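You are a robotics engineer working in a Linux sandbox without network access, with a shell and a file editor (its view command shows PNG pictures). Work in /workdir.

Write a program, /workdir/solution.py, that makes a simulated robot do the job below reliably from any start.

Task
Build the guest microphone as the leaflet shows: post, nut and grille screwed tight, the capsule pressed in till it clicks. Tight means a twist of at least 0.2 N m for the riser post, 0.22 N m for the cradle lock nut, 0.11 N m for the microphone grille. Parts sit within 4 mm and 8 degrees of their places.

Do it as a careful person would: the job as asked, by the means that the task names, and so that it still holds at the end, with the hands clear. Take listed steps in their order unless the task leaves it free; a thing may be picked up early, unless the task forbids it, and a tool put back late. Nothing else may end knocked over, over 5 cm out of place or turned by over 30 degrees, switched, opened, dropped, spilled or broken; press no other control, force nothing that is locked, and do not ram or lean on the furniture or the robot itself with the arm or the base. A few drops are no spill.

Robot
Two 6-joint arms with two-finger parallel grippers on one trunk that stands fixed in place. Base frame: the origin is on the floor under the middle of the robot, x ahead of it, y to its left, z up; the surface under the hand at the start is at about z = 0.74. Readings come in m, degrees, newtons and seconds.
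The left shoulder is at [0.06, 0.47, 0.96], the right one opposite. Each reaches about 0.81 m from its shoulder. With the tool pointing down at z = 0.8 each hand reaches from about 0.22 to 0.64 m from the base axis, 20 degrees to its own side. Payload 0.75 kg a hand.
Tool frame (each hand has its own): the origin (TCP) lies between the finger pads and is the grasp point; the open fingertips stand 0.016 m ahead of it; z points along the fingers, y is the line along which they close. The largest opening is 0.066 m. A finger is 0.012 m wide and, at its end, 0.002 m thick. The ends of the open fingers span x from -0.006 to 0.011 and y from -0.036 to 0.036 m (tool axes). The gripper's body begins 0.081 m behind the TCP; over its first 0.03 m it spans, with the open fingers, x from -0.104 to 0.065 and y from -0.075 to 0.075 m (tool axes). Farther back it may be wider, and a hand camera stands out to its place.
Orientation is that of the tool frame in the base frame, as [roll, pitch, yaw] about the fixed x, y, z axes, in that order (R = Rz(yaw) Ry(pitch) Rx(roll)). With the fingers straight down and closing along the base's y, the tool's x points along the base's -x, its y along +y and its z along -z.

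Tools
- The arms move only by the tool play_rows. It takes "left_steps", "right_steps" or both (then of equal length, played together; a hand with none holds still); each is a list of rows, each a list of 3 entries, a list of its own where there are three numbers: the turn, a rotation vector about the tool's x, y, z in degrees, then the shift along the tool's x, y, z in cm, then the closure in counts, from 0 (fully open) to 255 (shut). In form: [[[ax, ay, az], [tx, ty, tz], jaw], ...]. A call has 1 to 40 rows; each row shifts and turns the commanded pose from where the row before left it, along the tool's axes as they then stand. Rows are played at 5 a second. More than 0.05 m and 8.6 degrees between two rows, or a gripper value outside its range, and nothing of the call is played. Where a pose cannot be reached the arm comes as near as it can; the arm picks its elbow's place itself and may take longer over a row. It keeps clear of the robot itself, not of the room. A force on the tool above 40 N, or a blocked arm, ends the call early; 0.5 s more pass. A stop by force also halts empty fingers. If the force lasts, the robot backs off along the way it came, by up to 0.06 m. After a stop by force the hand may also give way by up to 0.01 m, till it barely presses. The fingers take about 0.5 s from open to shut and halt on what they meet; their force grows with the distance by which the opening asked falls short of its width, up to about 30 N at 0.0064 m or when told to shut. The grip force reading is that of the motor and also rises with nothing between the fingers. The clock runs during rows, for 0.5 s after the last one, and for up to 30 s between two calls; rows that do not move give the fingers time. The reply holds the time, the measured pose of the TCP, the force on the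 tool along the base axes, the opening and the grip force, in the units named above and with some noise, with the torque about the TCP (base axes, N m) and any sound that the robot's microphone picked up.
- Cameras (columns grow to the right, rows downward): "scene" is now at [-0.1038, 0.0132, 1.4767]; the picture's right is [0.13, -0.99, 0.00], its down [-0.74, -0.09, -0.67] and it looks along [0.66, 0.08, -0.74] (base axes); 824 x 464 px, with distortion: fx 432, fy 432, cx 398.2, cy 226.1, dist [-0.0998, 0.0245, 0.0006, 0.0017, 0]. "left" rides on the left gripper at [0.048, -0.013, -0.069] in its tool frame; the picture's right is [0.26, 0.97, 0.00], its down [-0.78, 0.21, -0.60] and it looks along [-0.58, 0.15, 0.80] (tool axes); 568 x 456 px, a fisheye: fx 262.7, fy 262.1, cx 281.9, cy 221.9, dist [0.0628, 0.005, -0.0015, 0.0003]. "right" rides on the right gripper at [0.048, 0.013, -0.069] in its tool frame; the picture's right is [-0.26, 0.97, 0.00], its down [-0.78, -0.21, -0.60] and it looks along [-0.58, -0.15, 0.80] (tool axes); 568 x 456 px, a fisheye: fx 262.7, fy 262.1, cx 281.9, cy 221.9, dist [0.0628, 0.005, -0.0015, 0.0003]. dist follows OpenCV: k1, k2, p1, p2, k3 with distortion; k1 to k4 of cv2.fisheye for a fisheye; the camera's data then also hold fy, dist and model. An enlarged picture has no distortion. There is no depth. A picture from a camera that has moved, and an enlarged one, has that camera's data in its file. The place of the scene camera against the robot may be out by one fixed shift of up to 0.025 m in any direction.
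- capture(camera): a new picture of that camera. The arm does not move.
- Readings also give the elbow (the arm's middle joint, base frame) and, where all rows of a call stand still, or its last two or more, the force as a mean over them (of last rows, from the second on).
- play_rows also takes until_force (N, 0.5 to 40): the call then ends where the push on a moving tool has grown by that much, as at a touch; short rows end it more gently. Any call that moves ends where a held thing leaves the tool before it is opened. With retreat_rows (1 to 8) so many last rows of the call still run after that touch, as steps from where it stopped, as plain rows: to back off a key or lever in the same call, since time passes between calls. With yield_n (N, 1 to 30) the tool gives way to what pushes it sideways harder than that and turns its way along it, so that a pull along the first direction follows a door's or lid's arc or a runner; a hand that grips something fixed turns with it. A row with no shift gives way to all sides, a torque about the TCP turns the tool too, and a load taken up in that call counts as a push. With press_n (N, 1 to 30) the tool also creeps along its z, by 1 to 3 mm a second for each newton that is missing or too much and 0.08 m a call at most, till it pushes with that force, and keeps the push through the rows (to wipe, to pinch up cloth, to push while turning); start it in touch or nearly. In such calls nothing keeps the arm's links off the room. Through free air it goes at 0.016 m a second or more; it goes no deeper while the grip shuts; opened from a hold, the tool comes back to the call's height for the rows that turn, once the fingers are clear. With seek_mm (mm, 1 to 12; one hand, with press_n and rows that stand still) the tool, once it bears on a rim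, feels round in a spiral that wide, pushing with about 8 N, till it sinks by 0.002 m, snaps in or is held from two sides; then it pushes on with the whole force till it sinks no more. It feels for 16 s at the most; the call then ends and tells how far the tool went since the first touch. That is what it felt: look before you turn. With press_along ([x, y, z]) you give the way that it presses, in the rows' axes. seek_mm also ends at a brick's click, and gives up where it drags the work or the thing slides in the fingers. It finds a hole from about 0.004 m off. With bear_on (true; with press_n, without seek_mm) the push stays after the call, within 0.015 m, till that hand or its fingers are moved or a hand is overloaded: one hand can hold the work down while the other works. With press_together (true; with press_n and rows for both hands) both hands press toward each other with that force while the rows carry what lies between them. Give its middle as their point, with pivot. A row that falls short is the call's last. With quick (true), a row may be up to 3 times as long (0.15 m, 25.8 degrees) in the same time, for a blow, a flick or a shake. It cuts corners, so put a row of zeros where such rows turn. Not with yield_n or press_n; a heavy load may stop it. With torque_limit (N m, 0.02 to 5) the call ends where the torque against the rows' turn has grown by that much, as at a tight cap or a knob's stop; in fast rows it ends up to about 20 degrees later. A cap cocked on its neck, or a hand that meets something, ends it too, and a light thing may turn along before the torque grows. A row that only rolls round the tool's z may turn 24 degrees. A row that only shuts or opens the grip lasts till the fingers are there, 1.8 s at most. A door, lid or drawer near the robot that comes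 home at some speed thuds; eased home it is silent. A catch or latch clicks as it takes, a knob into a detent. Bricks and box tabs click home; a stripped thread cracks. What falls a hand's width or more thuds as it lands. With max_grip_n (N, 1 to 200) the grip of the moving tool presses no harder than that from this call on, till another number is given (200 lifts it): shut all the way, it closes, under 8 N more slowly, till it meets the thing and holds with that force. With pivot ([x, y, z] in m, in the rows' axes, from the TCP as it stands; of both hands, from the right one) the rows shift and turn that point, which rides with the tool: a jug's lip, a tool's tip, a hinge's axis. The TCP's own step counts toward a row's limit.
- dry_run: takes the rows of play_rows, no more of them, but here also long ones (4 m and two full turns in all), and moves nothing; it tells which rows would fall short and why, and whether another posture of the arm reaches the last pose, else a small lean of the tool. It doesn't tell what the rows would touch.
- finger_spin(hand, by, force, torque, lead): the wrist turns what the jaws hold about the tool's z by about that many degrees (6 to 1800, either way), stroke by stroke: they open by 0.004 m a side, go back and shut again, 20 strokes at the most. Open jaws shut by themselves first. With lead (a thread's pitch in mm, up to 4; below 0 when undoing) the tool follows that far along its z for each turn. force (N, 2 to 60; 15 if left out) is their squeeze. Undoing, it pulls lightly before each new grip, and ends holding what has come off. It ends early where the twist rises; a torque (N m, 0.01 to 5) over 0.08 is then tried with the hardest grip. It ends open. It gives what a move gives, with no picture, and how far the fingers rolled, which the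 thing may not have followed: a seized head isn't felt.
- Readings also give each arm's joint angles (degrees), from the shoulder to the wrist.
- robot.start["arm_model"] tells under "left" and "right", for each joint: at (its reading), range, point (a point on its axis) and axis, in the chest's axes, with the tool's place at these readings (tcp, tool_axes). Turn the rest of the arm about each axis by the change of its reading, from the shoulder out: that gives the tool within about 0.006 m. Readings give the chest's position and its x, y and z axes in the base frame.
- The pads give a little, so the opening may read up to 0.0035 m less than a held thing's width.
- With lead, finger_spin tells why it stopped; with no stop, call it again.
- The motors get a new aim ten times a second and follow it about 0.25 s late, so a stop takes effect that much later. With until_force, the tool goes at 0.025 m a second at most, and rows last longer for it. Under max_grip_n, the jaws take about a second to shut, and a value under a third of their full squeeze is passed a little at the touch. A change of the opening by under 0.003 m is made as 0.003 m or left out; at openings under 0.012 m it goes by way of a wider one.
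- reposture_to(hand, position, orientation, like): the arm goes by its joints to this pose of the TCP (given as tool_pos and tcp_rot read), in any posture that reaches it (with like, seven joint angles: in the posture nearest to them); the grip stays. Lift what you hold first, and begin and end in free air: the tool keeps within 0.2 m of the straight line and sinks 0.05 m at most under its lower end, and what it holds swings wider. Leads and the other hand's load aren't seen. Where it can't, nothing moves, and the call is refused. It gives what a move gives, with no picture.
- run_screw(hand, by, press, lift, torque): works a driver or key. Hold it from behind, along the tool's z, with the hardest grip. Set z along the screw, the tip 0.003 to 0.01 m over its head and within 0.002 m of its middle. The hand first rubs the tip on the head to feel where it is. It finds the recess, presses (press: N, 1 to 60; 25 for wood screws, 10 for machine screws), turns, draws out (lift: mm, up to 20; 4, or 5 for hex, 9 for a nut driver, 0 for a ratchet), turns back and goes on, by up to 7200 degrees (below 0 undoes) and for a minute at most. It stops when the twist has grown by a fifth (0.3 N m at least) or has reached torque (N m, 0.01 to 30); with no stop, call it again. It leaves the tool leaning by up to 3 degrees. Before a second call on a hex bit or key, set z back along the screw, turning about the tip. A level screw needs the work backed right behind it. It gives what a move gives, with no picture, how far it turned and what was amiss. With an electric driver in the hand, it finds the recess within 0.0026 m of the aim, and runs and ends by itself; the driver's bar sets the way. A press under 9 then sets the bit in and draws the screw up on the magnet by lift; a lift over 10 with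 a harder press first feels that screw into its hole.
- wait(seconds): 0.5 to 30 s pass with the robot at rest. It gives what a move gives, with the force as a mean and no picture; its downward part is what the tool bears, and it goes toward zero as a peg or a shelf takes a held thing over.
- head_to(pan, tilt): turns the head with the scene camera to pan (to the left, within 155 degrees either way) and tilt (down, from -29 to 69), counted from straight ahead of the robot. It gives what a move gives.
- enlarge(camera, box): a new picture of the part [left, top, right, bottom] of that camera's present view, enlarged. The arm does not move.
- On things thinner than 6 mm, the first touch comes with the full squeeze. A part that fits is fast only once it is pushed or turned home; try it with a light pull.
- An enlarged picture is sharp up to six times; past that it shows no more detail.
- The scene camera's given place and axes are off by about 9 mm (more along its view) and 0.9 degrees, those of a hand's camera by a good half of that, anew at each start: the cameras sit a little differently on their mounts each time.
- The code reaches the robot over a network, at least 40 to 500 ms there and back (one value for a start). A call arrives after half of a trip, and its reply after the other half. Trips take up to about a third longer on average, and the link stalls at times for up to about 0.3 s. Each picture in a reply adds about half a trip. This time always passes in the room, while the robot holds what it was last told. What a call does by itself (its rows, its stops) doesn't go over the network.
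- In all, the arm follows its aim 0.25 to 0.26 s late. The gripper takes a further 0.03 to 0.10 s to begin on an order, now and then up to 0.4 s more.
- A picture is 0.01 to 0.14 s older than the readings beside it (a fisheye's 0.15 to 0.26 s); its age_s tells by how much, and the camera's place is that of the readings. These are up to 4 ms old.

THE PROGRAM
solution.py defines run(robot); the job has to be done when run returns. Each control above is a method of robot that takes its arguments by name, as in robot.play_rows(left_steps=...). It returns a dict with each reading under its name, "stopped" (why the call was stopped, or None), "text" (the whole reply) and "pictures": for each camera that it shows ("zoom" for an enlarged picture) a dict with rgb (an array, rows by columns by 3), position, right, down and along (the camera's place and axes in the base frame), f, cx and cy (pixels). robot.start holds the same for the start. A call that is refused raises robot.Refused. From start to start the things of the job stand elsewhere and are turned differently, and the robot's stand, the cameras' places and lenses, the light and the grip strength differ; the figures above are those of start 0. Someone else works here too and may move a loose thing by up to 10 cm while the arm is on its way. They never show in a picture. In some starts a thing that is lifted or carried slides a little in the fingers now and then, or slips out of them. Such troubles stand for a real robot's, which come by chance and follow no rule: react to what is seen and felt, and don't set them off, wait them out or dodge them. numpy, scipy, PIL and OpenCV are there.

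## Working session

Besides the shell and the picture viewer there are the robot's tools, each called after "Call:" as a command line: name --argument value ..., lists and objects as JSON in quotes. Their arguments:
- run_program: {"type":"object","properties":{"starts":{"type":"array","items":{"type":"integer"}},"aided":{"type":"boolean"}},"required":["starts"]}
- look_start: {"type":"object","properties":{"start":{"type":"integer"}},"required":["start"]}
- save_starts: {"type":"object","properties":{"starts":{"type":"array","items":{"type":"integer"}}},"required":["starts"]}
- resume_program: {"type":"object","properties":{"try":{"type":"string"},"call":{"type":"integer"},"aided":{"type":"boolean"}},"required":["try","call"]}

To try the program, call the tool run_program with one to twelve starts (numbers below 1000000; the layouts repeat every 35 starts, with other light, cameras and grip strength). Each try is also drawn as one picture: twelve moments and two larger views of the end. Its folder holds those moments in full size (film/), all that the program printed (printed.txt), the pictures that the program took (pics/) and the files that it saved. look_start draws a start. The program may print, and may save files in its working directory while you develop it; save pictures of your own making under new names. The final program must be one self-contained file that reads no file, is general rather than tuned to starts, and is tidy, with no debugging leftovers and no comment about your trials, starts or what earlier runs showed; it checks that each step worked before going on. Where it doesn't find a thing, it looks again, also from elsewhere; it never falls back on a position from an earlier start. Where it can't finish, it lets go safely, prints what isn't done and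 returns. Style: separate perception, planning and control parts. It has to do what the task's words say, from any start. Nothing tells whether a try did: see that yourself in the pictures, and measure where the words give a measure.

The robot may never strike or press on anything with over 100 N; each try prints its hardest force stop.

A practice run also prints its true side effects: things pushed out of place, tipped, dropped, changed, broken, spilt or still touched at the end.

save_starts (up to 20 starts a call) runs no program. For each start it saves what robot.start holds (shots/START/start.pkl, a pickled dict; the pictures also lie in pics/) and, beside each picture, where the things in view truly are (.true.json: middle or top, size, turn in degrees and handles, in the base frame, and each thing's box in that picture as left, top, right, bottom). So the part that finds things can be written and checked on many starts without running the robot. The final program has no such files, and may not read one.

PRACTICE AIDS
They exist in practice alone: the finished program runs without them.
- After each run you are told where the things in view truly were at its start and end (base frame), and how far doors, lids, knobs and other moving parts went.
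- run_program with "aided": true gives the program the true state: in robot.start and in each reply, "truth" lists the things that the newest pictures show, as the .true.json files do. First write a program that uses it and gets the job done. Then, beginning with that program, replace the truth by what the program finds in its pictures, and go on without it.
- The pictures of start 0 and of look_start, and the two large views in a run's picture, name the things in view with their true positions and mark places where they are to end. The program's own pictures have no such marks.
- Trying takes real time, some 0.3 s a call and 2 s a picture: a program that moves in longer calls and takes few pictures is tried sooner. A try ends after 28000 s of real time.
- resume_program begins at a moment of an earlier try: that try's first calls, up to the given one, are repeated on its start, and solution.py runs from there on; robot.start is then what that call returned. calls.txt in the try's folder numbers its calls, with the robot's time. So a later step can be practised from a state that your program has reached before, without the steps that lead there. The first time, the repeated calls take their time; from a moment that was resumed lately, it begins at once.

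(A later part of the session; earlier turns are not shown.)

```bash
cd /workdir/dev/src; cat a_head.py b_geometry.py c_models.py
```

```text
"""Builds the guest microphone with two arms and three cameras.

The file has five parts: geometry, the models of the parts and of the robot,
perception, planning and control. The job itself comes last.

Lengths are in metres and angles in degrees, save the drawings of the parts,
which are in millimetres. The frame of all world poses is the base frame as
pinned to the parts board, whose top is the plane z = BOARD_Z.
"""
import heapq
import itertools
from functools import cache, cached_property

import cv2
import numpy as np
from scipy.spatial import ConvexHull, cKDTree
from scipy.spatial.transform import Rotation

cv2.setNumThreads(1)


# =============================================================================
# Geometry
# =============================================================================

MM = 0.001
UP = np.array([0.0, 0.0, 1.0])


def unit(v):
    return v / (np.linalg.norm(v, axis=-1, keepdims=True) + 1e-12)


def rot_z(angle):
    c, s = np.cos(np.radians(angle)), np.sin(np.radians(angle))
    return np.array([[c, -s, 0], [s, c, 0], [0, 0, 1.0]])


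def rot_y(angle):
    c, s = np.cos(np.radians(angle)), np.sin(np.radians(angle))
    return np.array([[c, 0, s], [0, 1.0, 0], [-s, 0, c]])


def rot_vec(degrees):
    return cv2.Rodrigues(np.radians(np.asarray(degrees, float)))[0]


def vec_of(rotation):
    return Rotation.from_matrix(rotation).as_rotvec(degrees=True)


def rot_between(a, b):
    """The smallest rotation that takes the direction a to the direction b."""
    return rot_vec(unit(np.cross(a, b)) * angle_between(a, b))


def angle_between(a, b):
    return np.degrees(np.arctan2(np.linalg.norm(np.cross(a, b)), np.dot(a, b)))


def azimuth(v):
    return np.degrees(np.arctan2(v[1], v[0]))


def wrap(angle, period=360.0):
    return (angle + period / 2) % period - period / 2


def make_pose(place=(0, 0, 0), rotation=None):
    pose = np.eye(4)
    pose[:3, 3] = place
    if rotation is not None:
        pose[:3, :3] = rotation
    return pose


def inverse(pose):
    return make_pose(-pose[:3, :3].T @ pose[:3, 3], pose[:3, :3].T)


def apply(pose, points):
    return np.asarray(points) @ pose[:3, :3].T + pose[:3, 3]


def shifted(pose, by):
    return make_pose(pose[:3, 3] + by, pose[:3, :3])


def turned(pose, rotation, about):
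    return make_pose(about + rotation @ (pose[:3, 3] - about), rotation @ pose[:3, :3])


def nudged(pose, twist):
    """The pose moved by a twist: a shift, then a turn about its origin, in world axes."""
    return make_pose(pose[:3, 3] + twist[:3], rot_vec(twist[3:]) @ pose[:3, :3])


def twist_between(a, b):
    return np.r_[b[:3, 3] - a[:3, 3], vec_of(b[:3, :3] @ a[:3, :3].T)]


def spread(shift, turn):
    """Standard deviations of a twist from those of its shift (mm) and turn (degrees)."""
    return np.r_[np.ones(3) * shift * MM, np.ones(3) * turn]


class Lathe:
    """A solid of revolution about a line parallel to z.

    The profile runs over the underside outward, up the flank and over the top
    inward, in rows of (radius, height, crease). A crease counts as an edge even
    where it is no silhouette.
    """

    def __init__(self, profile, at=(0, 0)):
        profile = np.array(profile, float)
        self.r, self.z, self.crease = profile[:, 0] * MM, profile[:, 1] * MM, profile[:, 2]
        self.origin = np.array([at[0], at[1], 0]) * MM
        self.dr, self.dz = np.diff(self.r), np.diff(self.z)
        self.length = np.hypot(self.dr, self.dz)
        self.nr, self.nz = self.dz / self.length, -self.dr / self.length

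    def corners(self, count=12):
        phi = np.arange(count) * 2 * np.pi / count
        ring = np.c_[np.cos(phi), np.sin(phi), 0 * phi]
        return (self.r[:, None, None] * ring + self.z[:, None, None] * UP).reshape(-1, 3) + self.origin

    def surface(self, step):
        counts = np.ceil(self.length / step).astype(int)
        k, along = np.repeat(np.arange(len(counts)), counts), fractions(counts)
        along -= 0.5 / counts[k]
        r, z = self.r[k] + along * self.dr[k], self.z[k] + along * self.dz[k]
        counts = np.ceil(2 * np.pi * r / step + 0.1).astype(int)
        r, z, phi = np.repeat(r, counts), np.repeat(z, counts), 2 * np.pi * fractions(counts)
        return np.c_[r * np.cos(phi), r * np.sin(phi), z] + self.origin

    def outline(self, eye, step):
        """Points, tangents, weights and small offsets into the open of the edges seen from eye."""
        eye = eye - self.origin
        away, facing = np.hypot(eye[0], eye[1]) + 1e-9, np.arctan2(eye[1], eye[0])
        level = self.nr * self.r[:-1] - self.nz * (eye[2] - self.z[:-1])

        counts = np.where(self.r[1:-1] > 0, np.ceil(2 * np.pi * self.r[1:-1] / step).clip(16, 200), 0).astype(int)
        k = np.repeat(np.arange(1, len(self.r) - 1), counts)
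        phi = 2 * np.pi * fractions(counts)
        front = [self.nr[j] * away * np.cos(phi) > level[j] for j in (k - 1, k)]
        convex = self.dr[k - 1] * self.dz[k] >= self.dz[k - 1] * self.dr[k]
        weight = np.where(front[0] & front[1], self.crease[k], (front[0] != front[1]) & convex)
        rim = np.c_[self.r[k], self.z[k], phi, np.sign(self.nr[k - 1] + self.nr[k]), weight, 0 * k + 1, 0 * k, 0 * k]

        cosine = level / (self.nr * away + 1e-12)
        counts = np.where((abs(cosine) < 1) & (self.nr > 0), np.round(self.length / step + 0.3), 0).astype(int)
        k, along = np.repeat(np.arange(len(counts)), counts), fractions(counts)
        flanks = [np.c_[self.r[k] + along * self.dr[k], self.z[k] + along * self.dz[k], side * np.arccos(cosine[k]),
                        0 * k + 1, 0 * k + 1, 0 * k, -self.nz[k], self.nr[k]] for side in (1, -1)]

        r, z, phi, out, weight, t_round, t_out, t_up = np.vstack([rim[rim[:, 4] > 0]] + flanks).T[:, :, None]
        radial = np.c_[np.cos(phi + facing), np.sin(phi + facing), 0 * phi]
        tangent = t_round * radial[:, [1, 0, 2]] * [-1, 1, 0] + t_out * radial + t_up * UP
        return self.origin + r * radial + z * UP, tangent, weight[:, 0], 0.25 * MM * out * radial

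    def depth(self, eye, rays):
        """For each ray the share of its length at which it first meets the solid."""
        eye = eye - self.origin
        x, y, z = rays.T[:, :, None]
        flat = abs(self.dz) < 1e-7
        with np.errstate(all="ignore"):
            t = (self.z[:-1][flat] - eye[2]) / z
            r = np.hypot(eye[0] + t * x, eye[1] + t * y)
            hits = [np.where((r - self.r[:-1][flat]) * (r - self.r[1:][flat]) <= 0, t, np.inf)]
            slope, low, high = (self.dr[~flat] / self.dz[~flat]), self.z[:-1][~flat], self.z[1:][~flat]
            r = self.r[:-1][~flat] + slope * (eye[2] - low)
            a = x * x + y * y - (slope * z) ** 2
            b = eye[0] * x + eye[1] * y - r * slope * z
            root = np.sqrt(b * b - a * (eye[0] ** 2 + eye[1] ** 2 - r * r))
            for t in ((-b - root) / a, (-b + root) / a):
                hits.append(np.where((eye[2] + t * z - low) * (eye[2] + t * z - high) <= 0, t, np.inf))
        hits = np.hstack(hits)
        return np.where(hits > 0, hits, np.inf).min(axis=1)


class Hull:
    """A convex solid given by its corners; its edges count with the given weight."""

    def __init__(self, corners, weight=1.0):
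        self.points, self.weight = np.array(corners, float) * MM, weight
        hull = ConvexHull(self.points)
        self.planes, self.faces = np.unique(hull.equations.round(7), axis=0), self.points[hull.simplices]
        edges = [(*np.delete(face, j), i, other) for i, face in enumerate(hull.simplices)
                 for j, other in enumerate(hull.neighbors[i])
                 if other > i and hull.equations[i, :3] @ hull.equations[other, :3] < 0.99]
        edges = np.array(edges)
        self.ends, self.sides = self.points[edges[:, :2]], hull.equations[edges[:, 2:]]

    def corners(self):
        return self.points

    def surface(self, step):
        count = int(np.ceil(np.ptp(self.points, axis=0).max() / step))
        shares = [(i, j, count - i - j) for i in range(count + 1) for j in range(count + 1 - i)]
        points = (np.array(shares) @ self.faces).reshape(-1, 3) / count
        return points[np.unique(np.round(points / step * 1.5), axis=0, return_index=True)[1]]

    def outline(self, eye, step):
        ends = self.ends[(self.sides @ np.r_[eye, 1] > 0).any(axis=1) & (self.weight > 0)]
        span = ends[:, 1] - ends[:, 0]
        counts = np.ceil(np.linalg.norm(span, axis=1) / step).clip(1, 200).astype(int)
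        k = np.repeat(np.arange(len(counts)), counts)
        points = ends[k, 0] + fractions(counts)[:, None] * span[k]
        return points, unit(span[k]), np.full(len(k), self.weight), 0 * points

    def depth(self, eye, rays):
        rate = rays @ self.planes[:, :3].T
        with np.errstate(all="ignore"):
            t = -(self.planes @ np.r_[eye, 1] + 0.1 * MM) / rate
        enter = np.where(rate < 0, t, 0).max(axis=1).clip(0)
        return np.where(enter < np.where(rate >= 0, t, np.inf).min(axis=1), enter, np.inf)


def fractions(counts):
    """For each count n the middles of n equal pieces of 0..1, all in one array."""
    first = np.repeat(np.cumsum(counts) - counts, counts)
    return (np.arange(counts.sum()) - first + 0.5) / np.repeat(counts, counts)


def block(x, y, z, weight=1.0):
    return Hull(list(itertools.product(x, y, z)), weight)


class Shape:
    """The solids of one rigid thing."""

    def __init__(self, *solids):
        self.solids = solids
        self.corners = np.vstack([solid.corners() for solid in solids])
        self.low, self.high = self.corners.min(axis=0), self.corners.max(axis=0)
        self.middle = (self.low + self.high) / 2
        self.radius = np.linalg.norm(self.corners - self.middle, axis=1).max()

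    @cached_property
    def cloud(self):
        return np.vstack([solid.surface(max(4 * MM, self.radius / 14)) for solid in self.solids])

    @cached_property
    def planes(self):
        """The faces of convex solids that enclose the shape, and where those of each solid begin."""
        hulls = [solid if isinstance(solid, Hull) else Hull(solid.corners(8) * 1.04 / MM) for solid in self.solids]
        return np.vstack([hull.planes for hull in hulls]), np.cumsum([0] + [len(hull.planes) for hull in hulls[:-1]])

    def distance(self, points):
        """A lower bound of each point's distance from the shape, below zero inside it."""
        planes, firsts = self.planes
        return np.maximum.reduceat(points @ planes[:, :3].T + planes[:, 3], firsts, axis=1).min(axis=1)

    def depth(self, eye, rays):
        offset = self.middle - eye
        near = (unit(rays) @ offset) ** 2 > offset @ offset - (1.05 * self.radius) ** 2
        depth = np.full(len(rays), np.inf)
        if near.any():
            depth[near] = np.min([solid.depth(eye, rays[near]) for solid in self.solids], axis=0)
        return depth


class Body:
    """A shape at a pose in the world. A camera's mount is a body without a shape."""

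    def __init__(self, name, shape, pose):
        self.name, self.shape, self.pose = name, shape, pose

    @property
    def place(self):
        return self.pose[:3, 3]

    @property
    def axis(self):
        return self.pose[:3, 2]

    @property
    def middle(self):
        return apply(self.pose, self.shape.middle)

    def depth(self, eye, rays):
        return self.shape.depth(apply(inverse(self.pose), eye), rays @ self.pose[:3, :3])



# =============================================================================
# Models: the parts, the work place and the robot
# =============================================================================

BOARD_Z, TABLE_Z = 0.75, 0.74


def tube(bore, radius, height, chamfer, at=(0, 0)):
    return Lathe([(bore, height / 2, 0), (bore, 0, 1), (radius - chamfer, 0, 0), (radius, chamfer, 0),
                  (radius, height - chamfer, 0), (radius - chamfer, height, 0), (bore, height, 1),
                  (bore, height / 2, 0)], at)


def bored_block(half, height, bore):
    return (block((-half, half), (-half, half), (0, height)),
            Lathe([(bore + 1, height, 0), (bore, height, 1), (bore, height - 5, 0)]))


SHAPES = {
    "board": Shape(block((-160, 160), (-400, 400), (-10, 0))),
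    "foot": Shape(Lathe([(0, 0, 0), (72.5, 0, 0), (74.9, 2.5, 0), (74.9, 14.3, 0), (63.8, 21.1, 0.5), (3.8, 23.8, 1),
                         (3.8, 42.8, 0), (2.6, 44, 0), (0, 44, 0)])),
    "post socket": Shape(*bored_block(20.9, 16, 12)),
    "barrel socket": Shape(*bored_block(24.9, 30, 13.3)),
    "capsule socket": Shape(*bored_block(17.9, 16, 8.2)),
    "washer": Shape(tube(4.25, 16.85, 9, 0.5)),
    "post": Shape(Lathe([(0, 10, 0), (4.3, 10, 0), (4.3, 0, 1), (10.4, 0, 0), (11, 0.6, 0), (11, 55.4, 0),
                         (10.4, 56, 0), (3.7, 56, 1), (3.7, 80.2, 0), (2.9, 81, 0), (0, 81, 0)])),
    "cradle": Shape(tube(4.15, 11.85, 11, 0.3), tube(16.95, 22.4, 18, 0.3, (56, 0)),
                    Lathe([(0, 0, 0), (20, 0, 0), (20, 8.9, 1), (0, 8.9, 0)], (-50, 0)),
                    block((8, 37), (-6.8, 6.8), (0, 8.9)), block((-35, -8), (-6.8, 6.8), (0, 8.9))),
    "nut": Shape(Lathe([(4, 6, 0), (4, 0, 1), (7.5, 0, 0), (7.5, 4.5, 0), (12.7, 4.5, 0), (12.7, 13, 1), (4, 13, 1),
                        (4, 6, 0)])),
    "bush": Shape(Lathe([(12.8, 12, 0), (12.8, 0, 1), (14.8, 0, 0), (15.4, 0.6, 0), (15.4, 16, 0), (20.8, 16, 0),
                         (21.4, 16.6, 0), (21.4, 24.4, 0), (20.8, 25, 0), (12.8, 25, 1), (12.8, 12, 0)])),
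    "barrel": Shape(Lathe([(0, 0, 0), (11.1, 0, 0), (12.2, 1.1, 0), (12.2, 54, 0), (17.3, 54, 0), (18.35, 55, 0),
                           (18.35, 61, 0), (17.3, 62, 0), (15.85, 62, 0), (15.85, 107.2, 0), (14.7, 108.3, 0),
                           (12.8, 108.3, 1), (12.8, 118, 1), (7.4, 118, 1), (7.4, 108, 0), (0, 108, 0)])),
    "flag": Shape(*bored_block(24.9, 32, 16.6)),
    "ring": Shape(tube(16.35, 19.9, 11, 0.4)),
    "capsule": Shape(Lathe([(0, 0, 0), (6.7, 0, 0), (7.3, 0.6, 0), (7.3, 8.8, 0), (11.4, 8.8, 1), (11.4, 27.7, 0),
                            (10.1, 29, 0), (0, 29, 0)])),
    "grille": Shape(Lathe([(0, 8, 0), (13, 8, 0), (13, 0, 1), (20.7, 0, 0), (20.7, 11.3, 0), (20.5, 11.5, 0),
                           (20.5, 36, 0), (19, 41, 0), (14, 45.7, 0), (0, 47.3, 0)])),
    "windscreen": Shape(Lathe([(0, 30, 0), (21, 30, 0), (21, 0, 1), (26, 0, 0), (28.9, 2.9, 0), (28.9, 34.3, 0),
                               (26, 43, 0), (19, 48.4, 0), (0, 51.6, 0)])),
}

# What is fixed to the board, and where it stands from the middle of the board's top (mm).
FIXTURES = {"board": (0, 0), "foot": (40, 0), "post socket": (70, 220), "barrel socket": (70, -220),
            "capsule socket": (-70, -330)}

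# The hand frame has the tool's axes, with x = 0 in the middle of the fingertips.
HAND_IN_TOOL = np.array([3.1 * MM, 0, 0.7 * MM, 0, 0.3, 0])
FULL_GAP = 0.066


class Fingertip(Hull):
    """The wedge of a finger. Only the edges that start at its tip are real."""

    def __init__(self, corners):
        super().__init__(corners)
        real = (self.ends[:, :, 2] > 0).any(axis=1)
        self.ends, self.sides = self.ends[real], self.sides[real]


def finger(side):
    wedge = [(5, 0.1, 15.5), (5, 1, 15.5), (-5, 0.1, 15), (-5, 1, 15), (16, 5.8, -40), (16, 24.9, -38),
             (-29.1, 6.7, -56), (-25, 24, -38)]
    root = [(x, y, z) for y in (8.5, 25)
            for x, z in ((14, -39), (22, -46), (25.5, -57), (22, -82), (-33, -82), (-33, -56))]
    return Shape(Fingertip(np.array(wedge) * [1, side, 1]), Hull(np.array(root) * [1, side, 1], 0))


FINGERS = {side: finger(side) for side in (1, -1)}


def palm(side):
    """The rail, the motor, the camera on its stalk and the housing opposite it."""
    rail = [(x, y * flip, z) for x, y in ((-32, 77), (20, 77), (30, 15)) for flip in (1, -1) for z in (-82, -106)]
    housing = [(x, y, z) for y in (-24, 24)
               for x, z in ((-30, -108), (-74, -100), (-116, -116), (-106, -148), (-30, -146))]
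    camera = [(x, y - 13 * side, z) for y in (-12, 12) for x, z in ((25, -92), (36, -76), (52, -63), (65, -78), (54, -92))]
    return Shape(Hull(rail, 0), block((-32, 24), (-22, 22), (-225, -106), 0), Hull(housing, 0), Hull(camera, 0))


SIDES = {"left": 1, "right": -1}
PALMS = {hand: palm(side) for hand, side in SIDES.items()}
FOREARM = Shape(block((-45, 35), (-32, 32), (-110, 30), 0), block((-22, 22), (-22, 22), (-330, -110), 0))

UPPER_ARM, FOREARM_LENGTH, HAND_LENGTH = np.hypot(0.3, 0.06), 0.3, 0.1997
ELBOW_OFFSET = np.degrees(np.arctan2(0.06, 0.3))
JOINT_LOW = np.array([-170, -100, 20, -165, 13, -165.0])
JOINT_HIGH = np.array([170, 68, 165, 165, 103, 165.0])


def shoulder(hand):
    return np.array([0.06, 0.47 * SIDES[hand], 0.96])


def links(hand, joints):
    """The poses of the forearm (at the wrist) and of the tool for the six joint angles."""
    waist, lift, elbow, roll, pitch, spin = joints
    forearm = rot_z(waist) @ rot_y(lift + elbow)
    wrist = shoulder(hand) + rot_z(waist) @ rot_y(lift + ELBOW_OFFSET)[:, 2] * UPPER_ARM + forearm[:, 2] * FOREARM_LENGTH
    forearm = forearm @ rot_z(roll)
    tool = forearm @ rot_y(pitch) @ rot_z(spin)
    return make_pose(wrist, forearm), make_pose(wrist + tool[:, 2] * HAND_LENGTH, tool)


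def tool_pose(hand, joints):
    return links(hand, joints)[1]


def tool_joints(hand, pose):
    """The joint angles for a tool pose. Out of reach, the elbow comes out straight."""
    wrist = pose[:3, 3] - pose[:3, 2] * HAND_LENGTH - shoulder(hand)
    cosine = (wrist @ wrist - UPPER_ARM ** 2 - FOREARM_LENGTH ** 2) / (2 * UPPER_ARM * FOREARM_LENGTH)
    bend = np.arccos(min(max(cosine, -1), 1))
    lift = np.degrees(np.arctan2(np.hypot(wrist[0], wrist[1]), wrist[2]) - np.arctan2(
        FOREARM_LENGTH * np.sin(bend), UPPER_ARM + FOREARM_LENGTH * np.cos(bend))) - ELBOW_OFFSET
    waist, elbow = azimuth(wrist), np.degrees(bend) + ELBOW_OFFSET
    rest = (rot_z(waist) @ rot_y(lift + elbow)).T @ pose[:3, :3]
    return np.array([waist, lift, elbow, azimuth(rest[:, 2]), angle_between(rest[:, 2], UP),
                     azimuth([-rest[2, 0], rest[2, 1]])])


def joint_margin(joints):
    return np.minimum(joints - JOINT_LOW, JOINT_HIGH - joints).min()


def leaning(place, heading, lean, roll=0.0):
    """A hand pose whose fingers lean from straight down toward a heading."""
    return make_pose(place, rot_z(heading) @ rot_y(180 - lean) @ rot_z(roll))


def finger_bodies(pose, gap):
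    return [Body("finger", shape, pose @ make_pose([0, side * gap / 2, 0])) for side, shape in FINGERS.items()]


class World:
    """What stands where. The fixtures and the parts that are built in count as firm."""

    def __init__(self, board_place):
        self.bodies = {name: Body(name, SHAPES[name], make_pose(board_place + np.r_[at, 0] * MM))
                       for name, at in FIXTURES.items()}
        self.built = []

    def __getitem__(self, name):
        return self.bodies[name]

    def put(self, name, pose):
        self.bodies.setdefault(name, Body(name, SHAPES[name], pose)).pose = pose
        return self.bodies[name]

    def others(self, *names):
        return [body for name, body in self.bodies.items() if name not in names]

    def firm(self):
        return [body for name, body in self.bodies.items() if name in FIXTURES or name in self.built]

    def loose(self):
        return [body for name, body in self.bodies.items() if name not in FIXTURES and name not in self.built]

    def ground(self, points, margin=0.0):
        """The height of the board or the table under each point."""
        board = self["board"]
        inside = (abs(points[..., :2] - board.place[:2]) < board.shape.high[:2] + margin).all(axis=-1)
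        return np.where(inside, BOARD_Z, TABLE_Z)


class Grip:
    """Where the fingers may take a part: on the line through x (mm) along its axis, at some heights (mm).

    The first height is the best. headings are the ways that the hand may face
    about that line, by default all. A makeshift grip only serves to move the part.
    """

    def __init__(self, width, heights, x=0, headings=range(0, 360, 12), makeshift=False):
        self.width, self.heights, self.x = width * MM, np.array(heights) * MM, x * MM
        self.headings, self.makeshift = headings, makeshift


GRIPS = {
    "washer": [Grip(33.7, (7, 9, 11))],
    "post": [Grip(22, (38, 46, 30)), Grip(22, (20, 9), makeshift=True), Grip(7.4, (66,), makeshift=True)],
    "cradle": [Grip(23.7, (8, 10.5), 0, (0, 180, 15, -15, 165, -165))],
    "nut": [Grip(25.4, (10, 12))],
    "bush": [Grip(42.8, (21.5,))],
    "barrel": [Grip(31.7, (88, 98, 76))],
    "flag": [Grip(49.8, (18, 25), 0, (0, 90, 180, 270))],
    "ring": [Grip(39.8, (8, 10.5))],
    "capsule": [Grip(22.8, (21, 24))],
    "grille": [Grip(41, (22, 30))],
    "windscreen": [Grip(57.8, (24, 31))],
}
GRIP_POINT = np.array([0, 0, 10 * MM])


@cache
def resting_poses(name):
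    """The poses in which a part rests on the plane z = 0, the upright one first."""
    shape = SHAPES[name]
    section = np.unique(shape.corners[:, 1:].round(5), axis=0)
    hull, poses = ConvexHull(section), []
    for (first, last), (y, z, offset) in zip(hull.simplices, hull.equations):
        along = (section[[first, last]] - shape.middle[1:]) @ [-z, y]
        if y > -1e-6 and along.min() < -MM < MM < along.max() and np.ptp(along) > 5.5 * MM:
            tip = rot_y(angle_between([0, y, z], -UP)) @ rot_z(-90 if y > 1e-6 else 0)
            middle = tip @ shape.middle
            poses.append(make_pose([-middle[0], -middle[1], -offset], tip))
    return sorted(poses, key=lambda pose: -pose[2, 2])
```

```bash
cd /workdir/dev/src; cat d_vision.py e_calibration.py g_sight.py
```

```text
# =============================================================================
# Perception: pictures, and fitting shapes to their edges
# =============================================================================

def camera_pose(picture):
    axes = np.array([picture["right"], picture["down"], picture["along"]]).T
    return make_pose(picture["position"], Rotation.from_matrix(axes).as_matrix())


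class View:
    """One picture with its lens. Pictures from one stand of a camera share a mount."""

    def __init__(self, picture, mount):
        self.mount, self.rgb = mount, picture["rgb"]
        self.model, self.dist = picture.get("model"), picture.get("dist")
        self.focal = np.array([picture["f"], picture.get("fy", picture["f"])])
        self.centre = np.array([picture["cx"], picture["cy"]]) - 0.5
        self.size = np.array(self.rgb.shape[1::-1])
        self.tone = cv2.GaussianBlur(self.rgb.astype(np.float32) + 25, (0, 0), 0.7)
        self.grain = float(np.median(np.linalg.norm(np.diff(np.log(self.tone[::4]), axis=1), axis=2)))
        self.edge_maps = {}

    def project(self, points):
        x, y, z = np.moveaxis(apply(inverse(self.mount.pose), points), -1, 0)
        k = self.dist
        if self.model == "fisheye":
            off = np.hypot(x, y) + 1e-12
            t = np.arctan2(off, z)
            scale = t * np.polyval([k[3], k[2], k[1], k[0], 1], t * t) / off
            x, y = x * scale, y * scale
        else:
            x, y = x / np.maximum(z, 1e-4), y / np.maximum(z, 1e-4)
            if self.model == "radial":
                rr = np.minimum(x * x + y * y, 4.0)
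                gain = np.polyval([k[4], k[1], k[0], 1], rr)
                x, y = (x * gain + 2 * k[2] * x * y + k[3] * (rr + 2 * x * x),
                        y * gain + 2 * k[3] * x * y + k[2] * (rr + 2 * y * y))
        return np.stack([x, y], axis=-1) * self.focal + self.centre

    def rays(self, pixels):
        """Unit directions in the world through the given pixels."""
        flat = ((np.reshape(pixels, (-1, 2)) - self.centre) / self.focal).astype(float)
        if self.model == "fisheye":
            seen = np.linalg.norm(flat, axis=1)
            t = seen.copy()
            for _ in range(8):
                t = seen / np.polyval([*self.dist[::-1], 1], t * t)
            local = np.c_[unit(flat) * np.sin(t)[:, None], np.cos(t)]
        else:
            if self.model == "radial":
                flat = cv2.undistortPoints(flat[:, None], np.eye(3), np.asarray(self.dist, float))[:, 0]
            local = unit(np.c_[flat, np.ones(len(flat))])
        return local @ self.mount.pose[:3, :3].T

    def on_plane(self, pixels, height):
        rays = self.rays(pixels)
        return self.mount.place + rays * ((height - self.mount.place[2]) / np.minimum(rays[:, 2], -1e-3))[:, None]

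    def shows(self, pixels, margin=3):
        inside = ((pixels > margin) & (pixels < self.size - 1 - margin)).all(axis=-1)
        if self.model == "fisheye":
            inside &= np.linalg.norm(pixels - self.centre, axis=-1) < 1.08 * self.focal[0]
        return inside

    def pixel_size(self, points):
        return np.linalg.norm(points - self.mount.place, axis=-1) / self.focal[0]

    def sample(self, image, pixels):
        return cv2.remap(image, pixels.astype(np.float32), None, cv2.INTER_LINEAR, borderMode=cv2.BORDER_REPLICATE)

    def clarity(self, strength):
        return strength ** 2 / (strength ** 2 + (0.015 + 2 * self.grain) ** 2)

    def edge_map(self, cell):
        """For eight directions, how clearly an edge across it runs through each cell of pixels."""
        if cell not in self.edge_maps:
            gx, gy = (cv2.Sobel(np.log(self.tone), cv2.CV_32F, *d, scale=0.125) for d in ((1, 0), (0, 1)))
            xx, xy, yy = (cv2.transform(a * b, np.ones((1, 3))) for a, b in ((gx, gx), (gx, gy), (gy, gy)))
            along, across = cv2.GaussianBlur(xx - yy, (0, 0), 1), cv2.GaussianBlur(2 * xy, (0, 0), 1)
            strength = np.hypot(along, across) + 1e-9
            clear, maps = self.clarity(np.sqrt(strength) * 0.7), []
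            for angle in np.arange(8) * np.pi / 4:
                match = (float(np.cos(angle)) * along + float(np.sin(angle)) * across) / strength
                wide = cv2.dilate(clear * np.maximum(match, 0) ** 2, np.ones((cell | 1, cell | 1)))
                maps.append(np.pad(cv2.GaussianBlur(wide[::cell, ::cell], (0, 0), 0.7), 1))
            self.edge_maps[cell] = np.array(maps)
        return self.edge_maps[cell]


class Outline:
    """The edge points of some bodies that a view should show."""

    def __init__(self, view, bodies, blockers, spacing):
        self.view, self.bodies = view, bodies
        eye, pieces = view.mount.place, []
        for index, body in enumerate(bodies):
            local_eye = apply(inverse(body.pose), eye)
            step = min(spacing * view.pixel_size(body.middle), body.shape.radius / 5)
            for solid in body.shape.solids:
                points, tangents, weights, offsets = solid.outline(local_eye, step)
                turn = body.pose[:3, :3].T
                pieces.append(np.c_[apply(body.pose, points), tangents @ turn, offsets @ turn, weights,
                                    np.full(len(points), index)])
        rows = np.vstack(pieces)
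        self.whole = rows[:, 9].sum()
        rows = rows[view.shows(view.project(rows[:, :3]))]
        for body in dict.fromkeys([*bodies, *blockers]):
            rays = rows[:, :3] + rows[:, 6:9] - eye
            rows = rows[body.depth(eye, rays) > 1 - 0.8 * MM / np.linalg.norm(rays, axis=1)]
        self.points, self.weights, self.owner = rows[:, :3], rows[:, 9], rows[:, 10].astype(int)
        self.pixels = view.project(self.points)
        self.by_shift = np.stack([(view.project(self.points + 1e-5 * e) - self.pixels) / 1e-5 for e in np.eye(3)], 2)
        self.along = unit(np.einsum("nij,nj->ni", self.by_shift, rows[:, 3:6]))
        self.across = self.along[:, ::-1] * [1, -1]

    def flow(self, body):
        """How the pixels move with a twist of one of the bodies or of the camera's mount."""
        if body is self.view.mount:
            sign = -np.ones(len(self.points))
        else:
            sign = np.array([b is body for b in self.bodies], float)[self.owner]
        by_turn = np.radians(np.cross((self.points - body.place)[:, None], self.by_shift))
        return np.concatenate([self.by_shift, by_turn], axis=2) * sign[:, None, None]

    def edges(self, reach):
        """Offsets and clarity of the clearest picture edges across each point, within reach pixels."""
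        steps = np.arange(-reach - 2, reach + 3.0)
        line = self.pixels[:, None] + steps[:, None] * self.across[:, None]
        tone = sum(self.view.sample(self.view.tone, line + k * self.along[:, None]) for k in (-1.5, 0, 1.5)) / 3
        slope = np.linalg.norm(tone[:, 2:] - tone[:, :-2], axis=2) / 2
        left, middle, right = slope[:, :-2], slope[:, 1:-1], slope[:, 2:]
        peaks = np.where((middle > left) & (middle >= right), middle, 0) / tone[:, 2:-2].mean(axis=2)
        offsets = steps[2:-2] + 0.5 * (left - right) / np.minimum(left - 2 * middle + right, -1e-6)
        best = np.argsort(-peaks, axis=1)[:, :3]
        peaks = np.take_along_axis(peaks, best, 1)
        return np.take_along_axis(offsets, best, 1), self.view.clarity(peaks) * np.sqrt(peaks / (peaks[:, :1] + 1e-9))

    def slack(self):
        """How far in pixels a true edge may lie from the drawn one."""
        return np.hypot(0.6, 0.2 * MM / self.view.pixel_size(self.points))

    def support(self):
        """For each point, how well the picture bears it out (0 to 1)."""
        if len(self.points) == 0:
            return np.zeros(0)
        slack = 1.5 * self.slack()[:, None]
        offsets, clarity = self.edges(int(np.ceil(2 * slack.max())))
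        return (clarity * np.exp(-0.5 * (offsets / slack) ** 2)).max(axis=1)

    def quality(self):
        return float(self.support() @ self.weights / (self.weights.sum() + 3))

    def scan(self, body, twists, cell):
        """How well the outline would lie on picture edges after each of many twists of the body."""
        maps = self.view.edge_map(cell)
        moved = (self.pixels[..., None] + self.flow(body) @ twists.T) / cell + 1.5
        column = moved[:, 0].clip(0, maps.shape[2] - 1).astype(int)
        row = moved[:, 1].clip(0, maps.shape[1] - 1).astype(int)
        way = np.round(np.arctan2(self.across[:, 1], self.across[:, 0]) / (np.pi / 8)).astype(int) % 8
        return self.weights @ maps[way[:, None], row, column] / (self.weights.sum() + 3)


def fit(views, bodies, blockers, free, reach, spacing=5.0, priors=None):
    """Moves the free bodies and mounts till the outlines of the bodies lie on picture edges.

    free maps each to the spread of its pose about its prior, by default its present
    pose. reach is how far the outlines may be off at first. Returns the covariance
    of the free twists.
    """
    movers = list(free)
    priors = [(priors or {}).get(body, body.pose) for body in movers]
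    stiffness = np.zeros((6 * len(movers),) * 2)
    for i, body in enumerate(movers):
        stiffness[6 * i:6 * i + 6, 6 * i:6 * i + 6] = information(free[body])
    normal, last = stiffness, False
    while not last:
        last = reach <= 0.6 * MM
        terms = []
        for view in views:
            outline = Outline(view, bodies, blockers, spacing)
            if len(outline.points):
                slack = outline.slack()
                width = np.maximum(slack, 0.5 * reach / view.pixel_size(outline.points)).clip(0, 25)
                offsets, clarity = outline.edges(int(np.ceil(2.2 * np.percentile(width, 90))))
                flow = np.hstack([np.einsum("ni,nij->nj", outline.across, outline.flow(body)) for body in movers])
                terms.append((flow, offsets, clarity * outline.weights[:, None], slack, width))
        if not terms:
            break
        flow, offsets, clarity, slack, width = (np.concatenate(column) for column in zip(*terms))
        strayed = np.concatenate([twist_between(prior, body.pose) for prior, body in zip(priors, movers)])
        twist = np.zeros(len(strayed))
        for narrowing in (1, 0.85, 0.7, 0.55, 0.45):
            scale = np.maximum(slack, width * narrowing)[:, None]
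            weights = clarity * np.exp(-0.5 * ((offsets - (flow @ twist)[:, None]) / scale) ** 2)
            pick = weights.argmax(axis=1)[:, None]
            weights = (np.take_along_axis(weights, pick, 1) / (2 * scale) ** 2)
            normal = stiffness + flow.T @ (flow * weights)
            twist = np.linalg.solve(normal, flow.T @ (np.take_along_axis(offsets, pick, 1) * weights)[:, 0]
                                    - stiffness @ strayed)
        for i, body in enumerate(movers):
            body.pose = nudged(body.pose, twist[6 * i:6 * i + 6])
        reach *= 0.45
    return np.linalg.inv(normal)


def information(deviation):
    """The inverse covariance of a twist, from six standard deviations or from a covariance."""
    return np.diag(1 / np.maximum(deviation, 1e-6) ** 2) if np.ndim(deviation) == 1 else np.linalg.inv(deviation)


def twist_grid(*ranges):
    """All twists from (index, limit, step) ranges of their components."""
    axes = [np.arange(-int(limit / step), int(limit / step) + 1) * step for _, limit, step in ranges]
    twists = np.zeros((np.prod([len(axis) for axis in axes]), 6))
    twists[:, [index for index, _, _ in ranges]] = np.stack(np.meshgrid(*axes), axis=-1).reshape(-1, len(axes))
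    return twists


def best_apart(scores, twists, apart, count):
    """The best few twists that differ from each other by at least the given twist."""
    scores, chosen = scores.copy(), []
    while len(chosen) < count and scores.max() > 0:
        chosen.append(scores.argmax())
        scores[(abs(twists - twists[chosen[-1]]) <= apart).all(axis=1)] = 0
    return chosen



def search(views, bodies, blockers, body, deviation, tries=5):
    """Finds one of the bodies, or the mount, anywhere within a wide spread. Returns the quality of the fit."""
    root = np.linalg.cholesky(np.linalg.inv(information(deviation)))
    draws = np.random.default_rng(0).normal(size=(6000, 6)) @ root.T
    prior, view, found = body.pose, views[0], []
    outline = Outline(view, bodies, blockers, 10)
    if len(outline.points) < 5:
        return 0.0
    flow = outline.flow(body).reshape(-1, 6)
    metric = 2 * flow.T @ flow / len(flow)
    cell = int(np.clip(np.sqrt(np.trace(root.T @ metric @ root)) / 6, 2, 8))
    scores = outline.scan(body, 1.4 * draws, cell)
    while len(found) < tries and scores.max() > 0:
        twist = 1.4 * draws[scores.argmax()]
        apart = 1.4 * draws - twist
        scores[((apart @ metric) * apart).sum(axis=1) < (3 * cell) ** 2] = 0
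        body.pose = nudged(prior, twist)
        near = Outline(view, bodies, blockers, 10)
        body.pose = nudged(body.pose, 0.3 * draws[near.scan(body, 0.3 * draws[:2000], max(2, cell // 2)).argmax()])
        reach = 2 * cell * np.median(view.pixel_size(outline.points))
        for share in (1, 0.4):
            fit(views, bodies, blockers, {body: deviation}, share * reach, 7, {body: prior})
        found.append((quality(views, bodies, blockers), body.pose))
    best, body.pose = max(found, key=lambda entry: entry[0], default=(0.0, prior))
    return best


def quality(views, bodies, blockers):
    outlines = [Outline(view, bodies, blockers, 5) for view in views]
    return sum(o.support() @ o.weights for o in outlines) / (sum(o.weights.sum() for o in outlines) + 3)


# =============================================================================
# Perception: where a hand truly is
# =============================================================================

class Calibration:
    """How a hand truly lies against its readings, learnt from where its camera finds itself.

    The errors are the zeros of the six joints, a twist of the arm's base and a
    twist of the hand on the wrist.
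    """

    SPREAD = np.r_[np.full(6, 2.0), spread(15, 0.6), spread(1.5, 0.4)]
    NOISE = np.diag(spread(0.3, 0.08) ** 2)

    def __init__(self, hand):
        self.hand, self.sightings = hand, []
        self.camera = np.eye(4)
        self.covariance = np.diag(self.SPREAD ** 2)
        self.adopt(np.zeros(18))

    def adopt(self, errors):
        self.errors = errors
        self.base = nudged(make_pose(shoulder(self.hand)), errors[6:12]) @ make_pose(-shoulder(self.hand))
        self.wrist = nudged(np.eye(4), HAND_IN_TOOL + errors[12:])

    def links(self, joints):
        forearm, tool = links(self.hand, joints + self.errors[:6])
        return self.base @ forearm, self.base @ tool @ self.wrist

    def pose(self, joints):
        return self.links(joints)[1]

    def joints(self, pose):
        return tool_joints(self.hand, inverse(self.base) @ pose @ inverse(self.wrist)) - self.errors[:6]

    def slope(self, joints):
        """How the camera's pose changes with each error."""
        errors, before, columns = self.errors, self.pose(joints) @ self.camera, []
        for change in np.diag(0.01 * self.SPREAD):
            self.adopt(errors + change)
            columns.append(twist_between(before, self.pose(joints) @ self.camera) / change.sum())
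        self.adopt(errors)
        return np.array(columns).T

    def doubt(self, joints):
        """The covariance of the camera's pose."""
        slope = self.slope(joints)
        return slope @ self.covariance @ slope.T + self.NOISE

    def learn(self, joints, camera, covariance):
        """Takes in one more sighting. Recent ones count the most, and those far off the rest hardly."""
        self.sightings.append((joints, camera, np.linalg.inv(covariance + self.NOISE), self.slope(joints)))
        del self.sightings[8:-24]
        for round_ in range(4):
            normal = np.diag(self.SPREAD ** -2)
            pull = -normal @ self.errors
            for age, (joints, camera, certainty, slope) in enumerate(reversed(self.sightings)):
                miss = twist_between(self.pose(joints) @ self.camera, camera)
                weight = certainty / (1 + age / 3) / (1 + (round_ > 1) * miss @ certainty @ miss / 30)
                normal, pull = normal + slope.T @ weight @ slope, pull + slope.T @ weight @ miss
            self.adopt(self.errors + np.linalg.solve(normal, pull))
        self.covariance = np.linalg.inv(normal)


# =============================================================================
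# Perception: the cameras
# =============================================================================

class Sight:
    """Takes pictures and keeps the world, the cameras' stands and the arms' calibrations true to them."""

    def __init__(self, robot, arms):
        self.robot, self.arms = robot, arms
        self.world = self.head = self.overview = None
        self.lenses = {hand: robot.start["pictures"][hand] for hand in arms}

    def blockers(self):
        return self.world.others("board") + [body for arm in self.arms.values() for body in arm.bodies()]

    def find_board(self):
        """Pins the world to the board, and finds the true stand of the scene camera in it."""
        picture = self.robot.capture(camera="scene")["pictures"]["scene"]
        read = camera_pose(picture)
        self.head = Body("scene camera", None, read)
        self.overview = View(picture, self.head)
        middle = np.array([0.46, 0.03, BOARD_Z])
        self.world = World(middle)
        best = search([self.overview], self.world.firm(), [], self.head, spread([45, 45, 12], 0.7), 8)
        shift = (read[:3, 3] - self.head.place) * [1, 1, 0]
        self.world, self.head.pose = World(middle + shift), shifted(self.head.pose, shift)
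        return best

    def enlarged(self, camera, whole, point, radius):
        """An enlarged view of a ball about a point."""
        aspect = whole.size / whole.size.min() if camera == "scene" else np.ones(2)
        half = np.clip(radius / whole.pixel_size(point), whole.size.min() / 12, whole.size.min() / 2.2) * aspect
        middle = np.clip(whole.project(point), half, whole.size - half)
        box = np.r_[middle - half, middle + half].round().astype(int).tolist()
        return View(self.robot.enlarge(camera=camera, box=box)["pictures"]["zoom"], whole.mount)

    def from_head(self, point, radius):
        return self.enlarged("scene", self.overview, point, radius)

    def from_hand(self, arm, point=None, radius=None):
        """The whole picture of a hand's camera, or the enlargement of a ball about a point."""
        mount = Body(arm.hand + " camera", None, arm.pose @ arm.model.camera)
        if point is not None:
            return self.enlarged(arm.hand, View(self.lenses[arm.hand], mount), point, radius)
        return View(self.robot.capture(camera=arm.hand)["pictures"][arm.hand], mount)

    def find_camera(self, arm):
        """Measures where a camera sits on its hand, from the edges of the open fingers."""
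        picture = self.robot.capture(camera=arm.hand)["pictures"][arm.hand]
        nominal = inverse(nudged(np.eye(4), HAND_IN_TOOL)) @ inverse(arm.tool) @ camera_pose(picture)
        whole = View(picture, Body("camera", None, nominal))
        views = [whole, self.enlarged(arm.hand, whole, np.array([0, 0, -0.005]), 0.05)]
        best = search(views, finger_bodies(np.eye(4), arm.gap), [], whole.mount, spread(4, 0.4))
        arm.model.camera = whole.mount.pose
        return best

    def locate(self, arm, view):
        """Finds from a picture where the arm's camera stands, and learns from it. Returns the quality."""
        landmarks = [body for body in self.world.bodies.values() if body is not arm.held]
        doubt, expected = 4 * arm.model.doubt(arm.joints), view.mount.pose
        blockers = self.riders(arm, view.mount)
        reach = np.sqrt(doubt[:3, :3].trace() + doubt[3:, 3:].trace() * np.radians(0.2) ** 2)
        if reach > 6 * MM:
            search([view], landmarks, blockers, view.mount, doubt / 3)
        covariance = fit([view], landmarks, blockers, {view.mount: doubt}, np.clip(reach, 2 * MM, 4 * MM),
                         priors={view.mount: expected})
        best = quality([view], landmarks, blockers)
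        if best > 0.35:
            arm.model.learn(arm.joints, view.mount.pose, covariance)
        return best

    def riders(self, arm, mount):
        """What hides things from a hand's camera; its own fingers and their load ride with it."""
        own = arm.bodies()[:2] + ([arm.held] if arm.held else [])
        other = [body for each in self.arms.values() if each is not arm for body in each.bodies()]
        return [Rider(body, mount) for body in own] + other


class Rider(Body):
    """A copy of a body that moves with another one."""

    def __init__(self, body, carrier):
        self.name, self.shape, self.carrier = body.name, body.shape, carrier
        self.offset = inverse(carrier.pose) @ body.pose

    @property
    def pose(self):
        return self.carrier.pose @ self.offset
```

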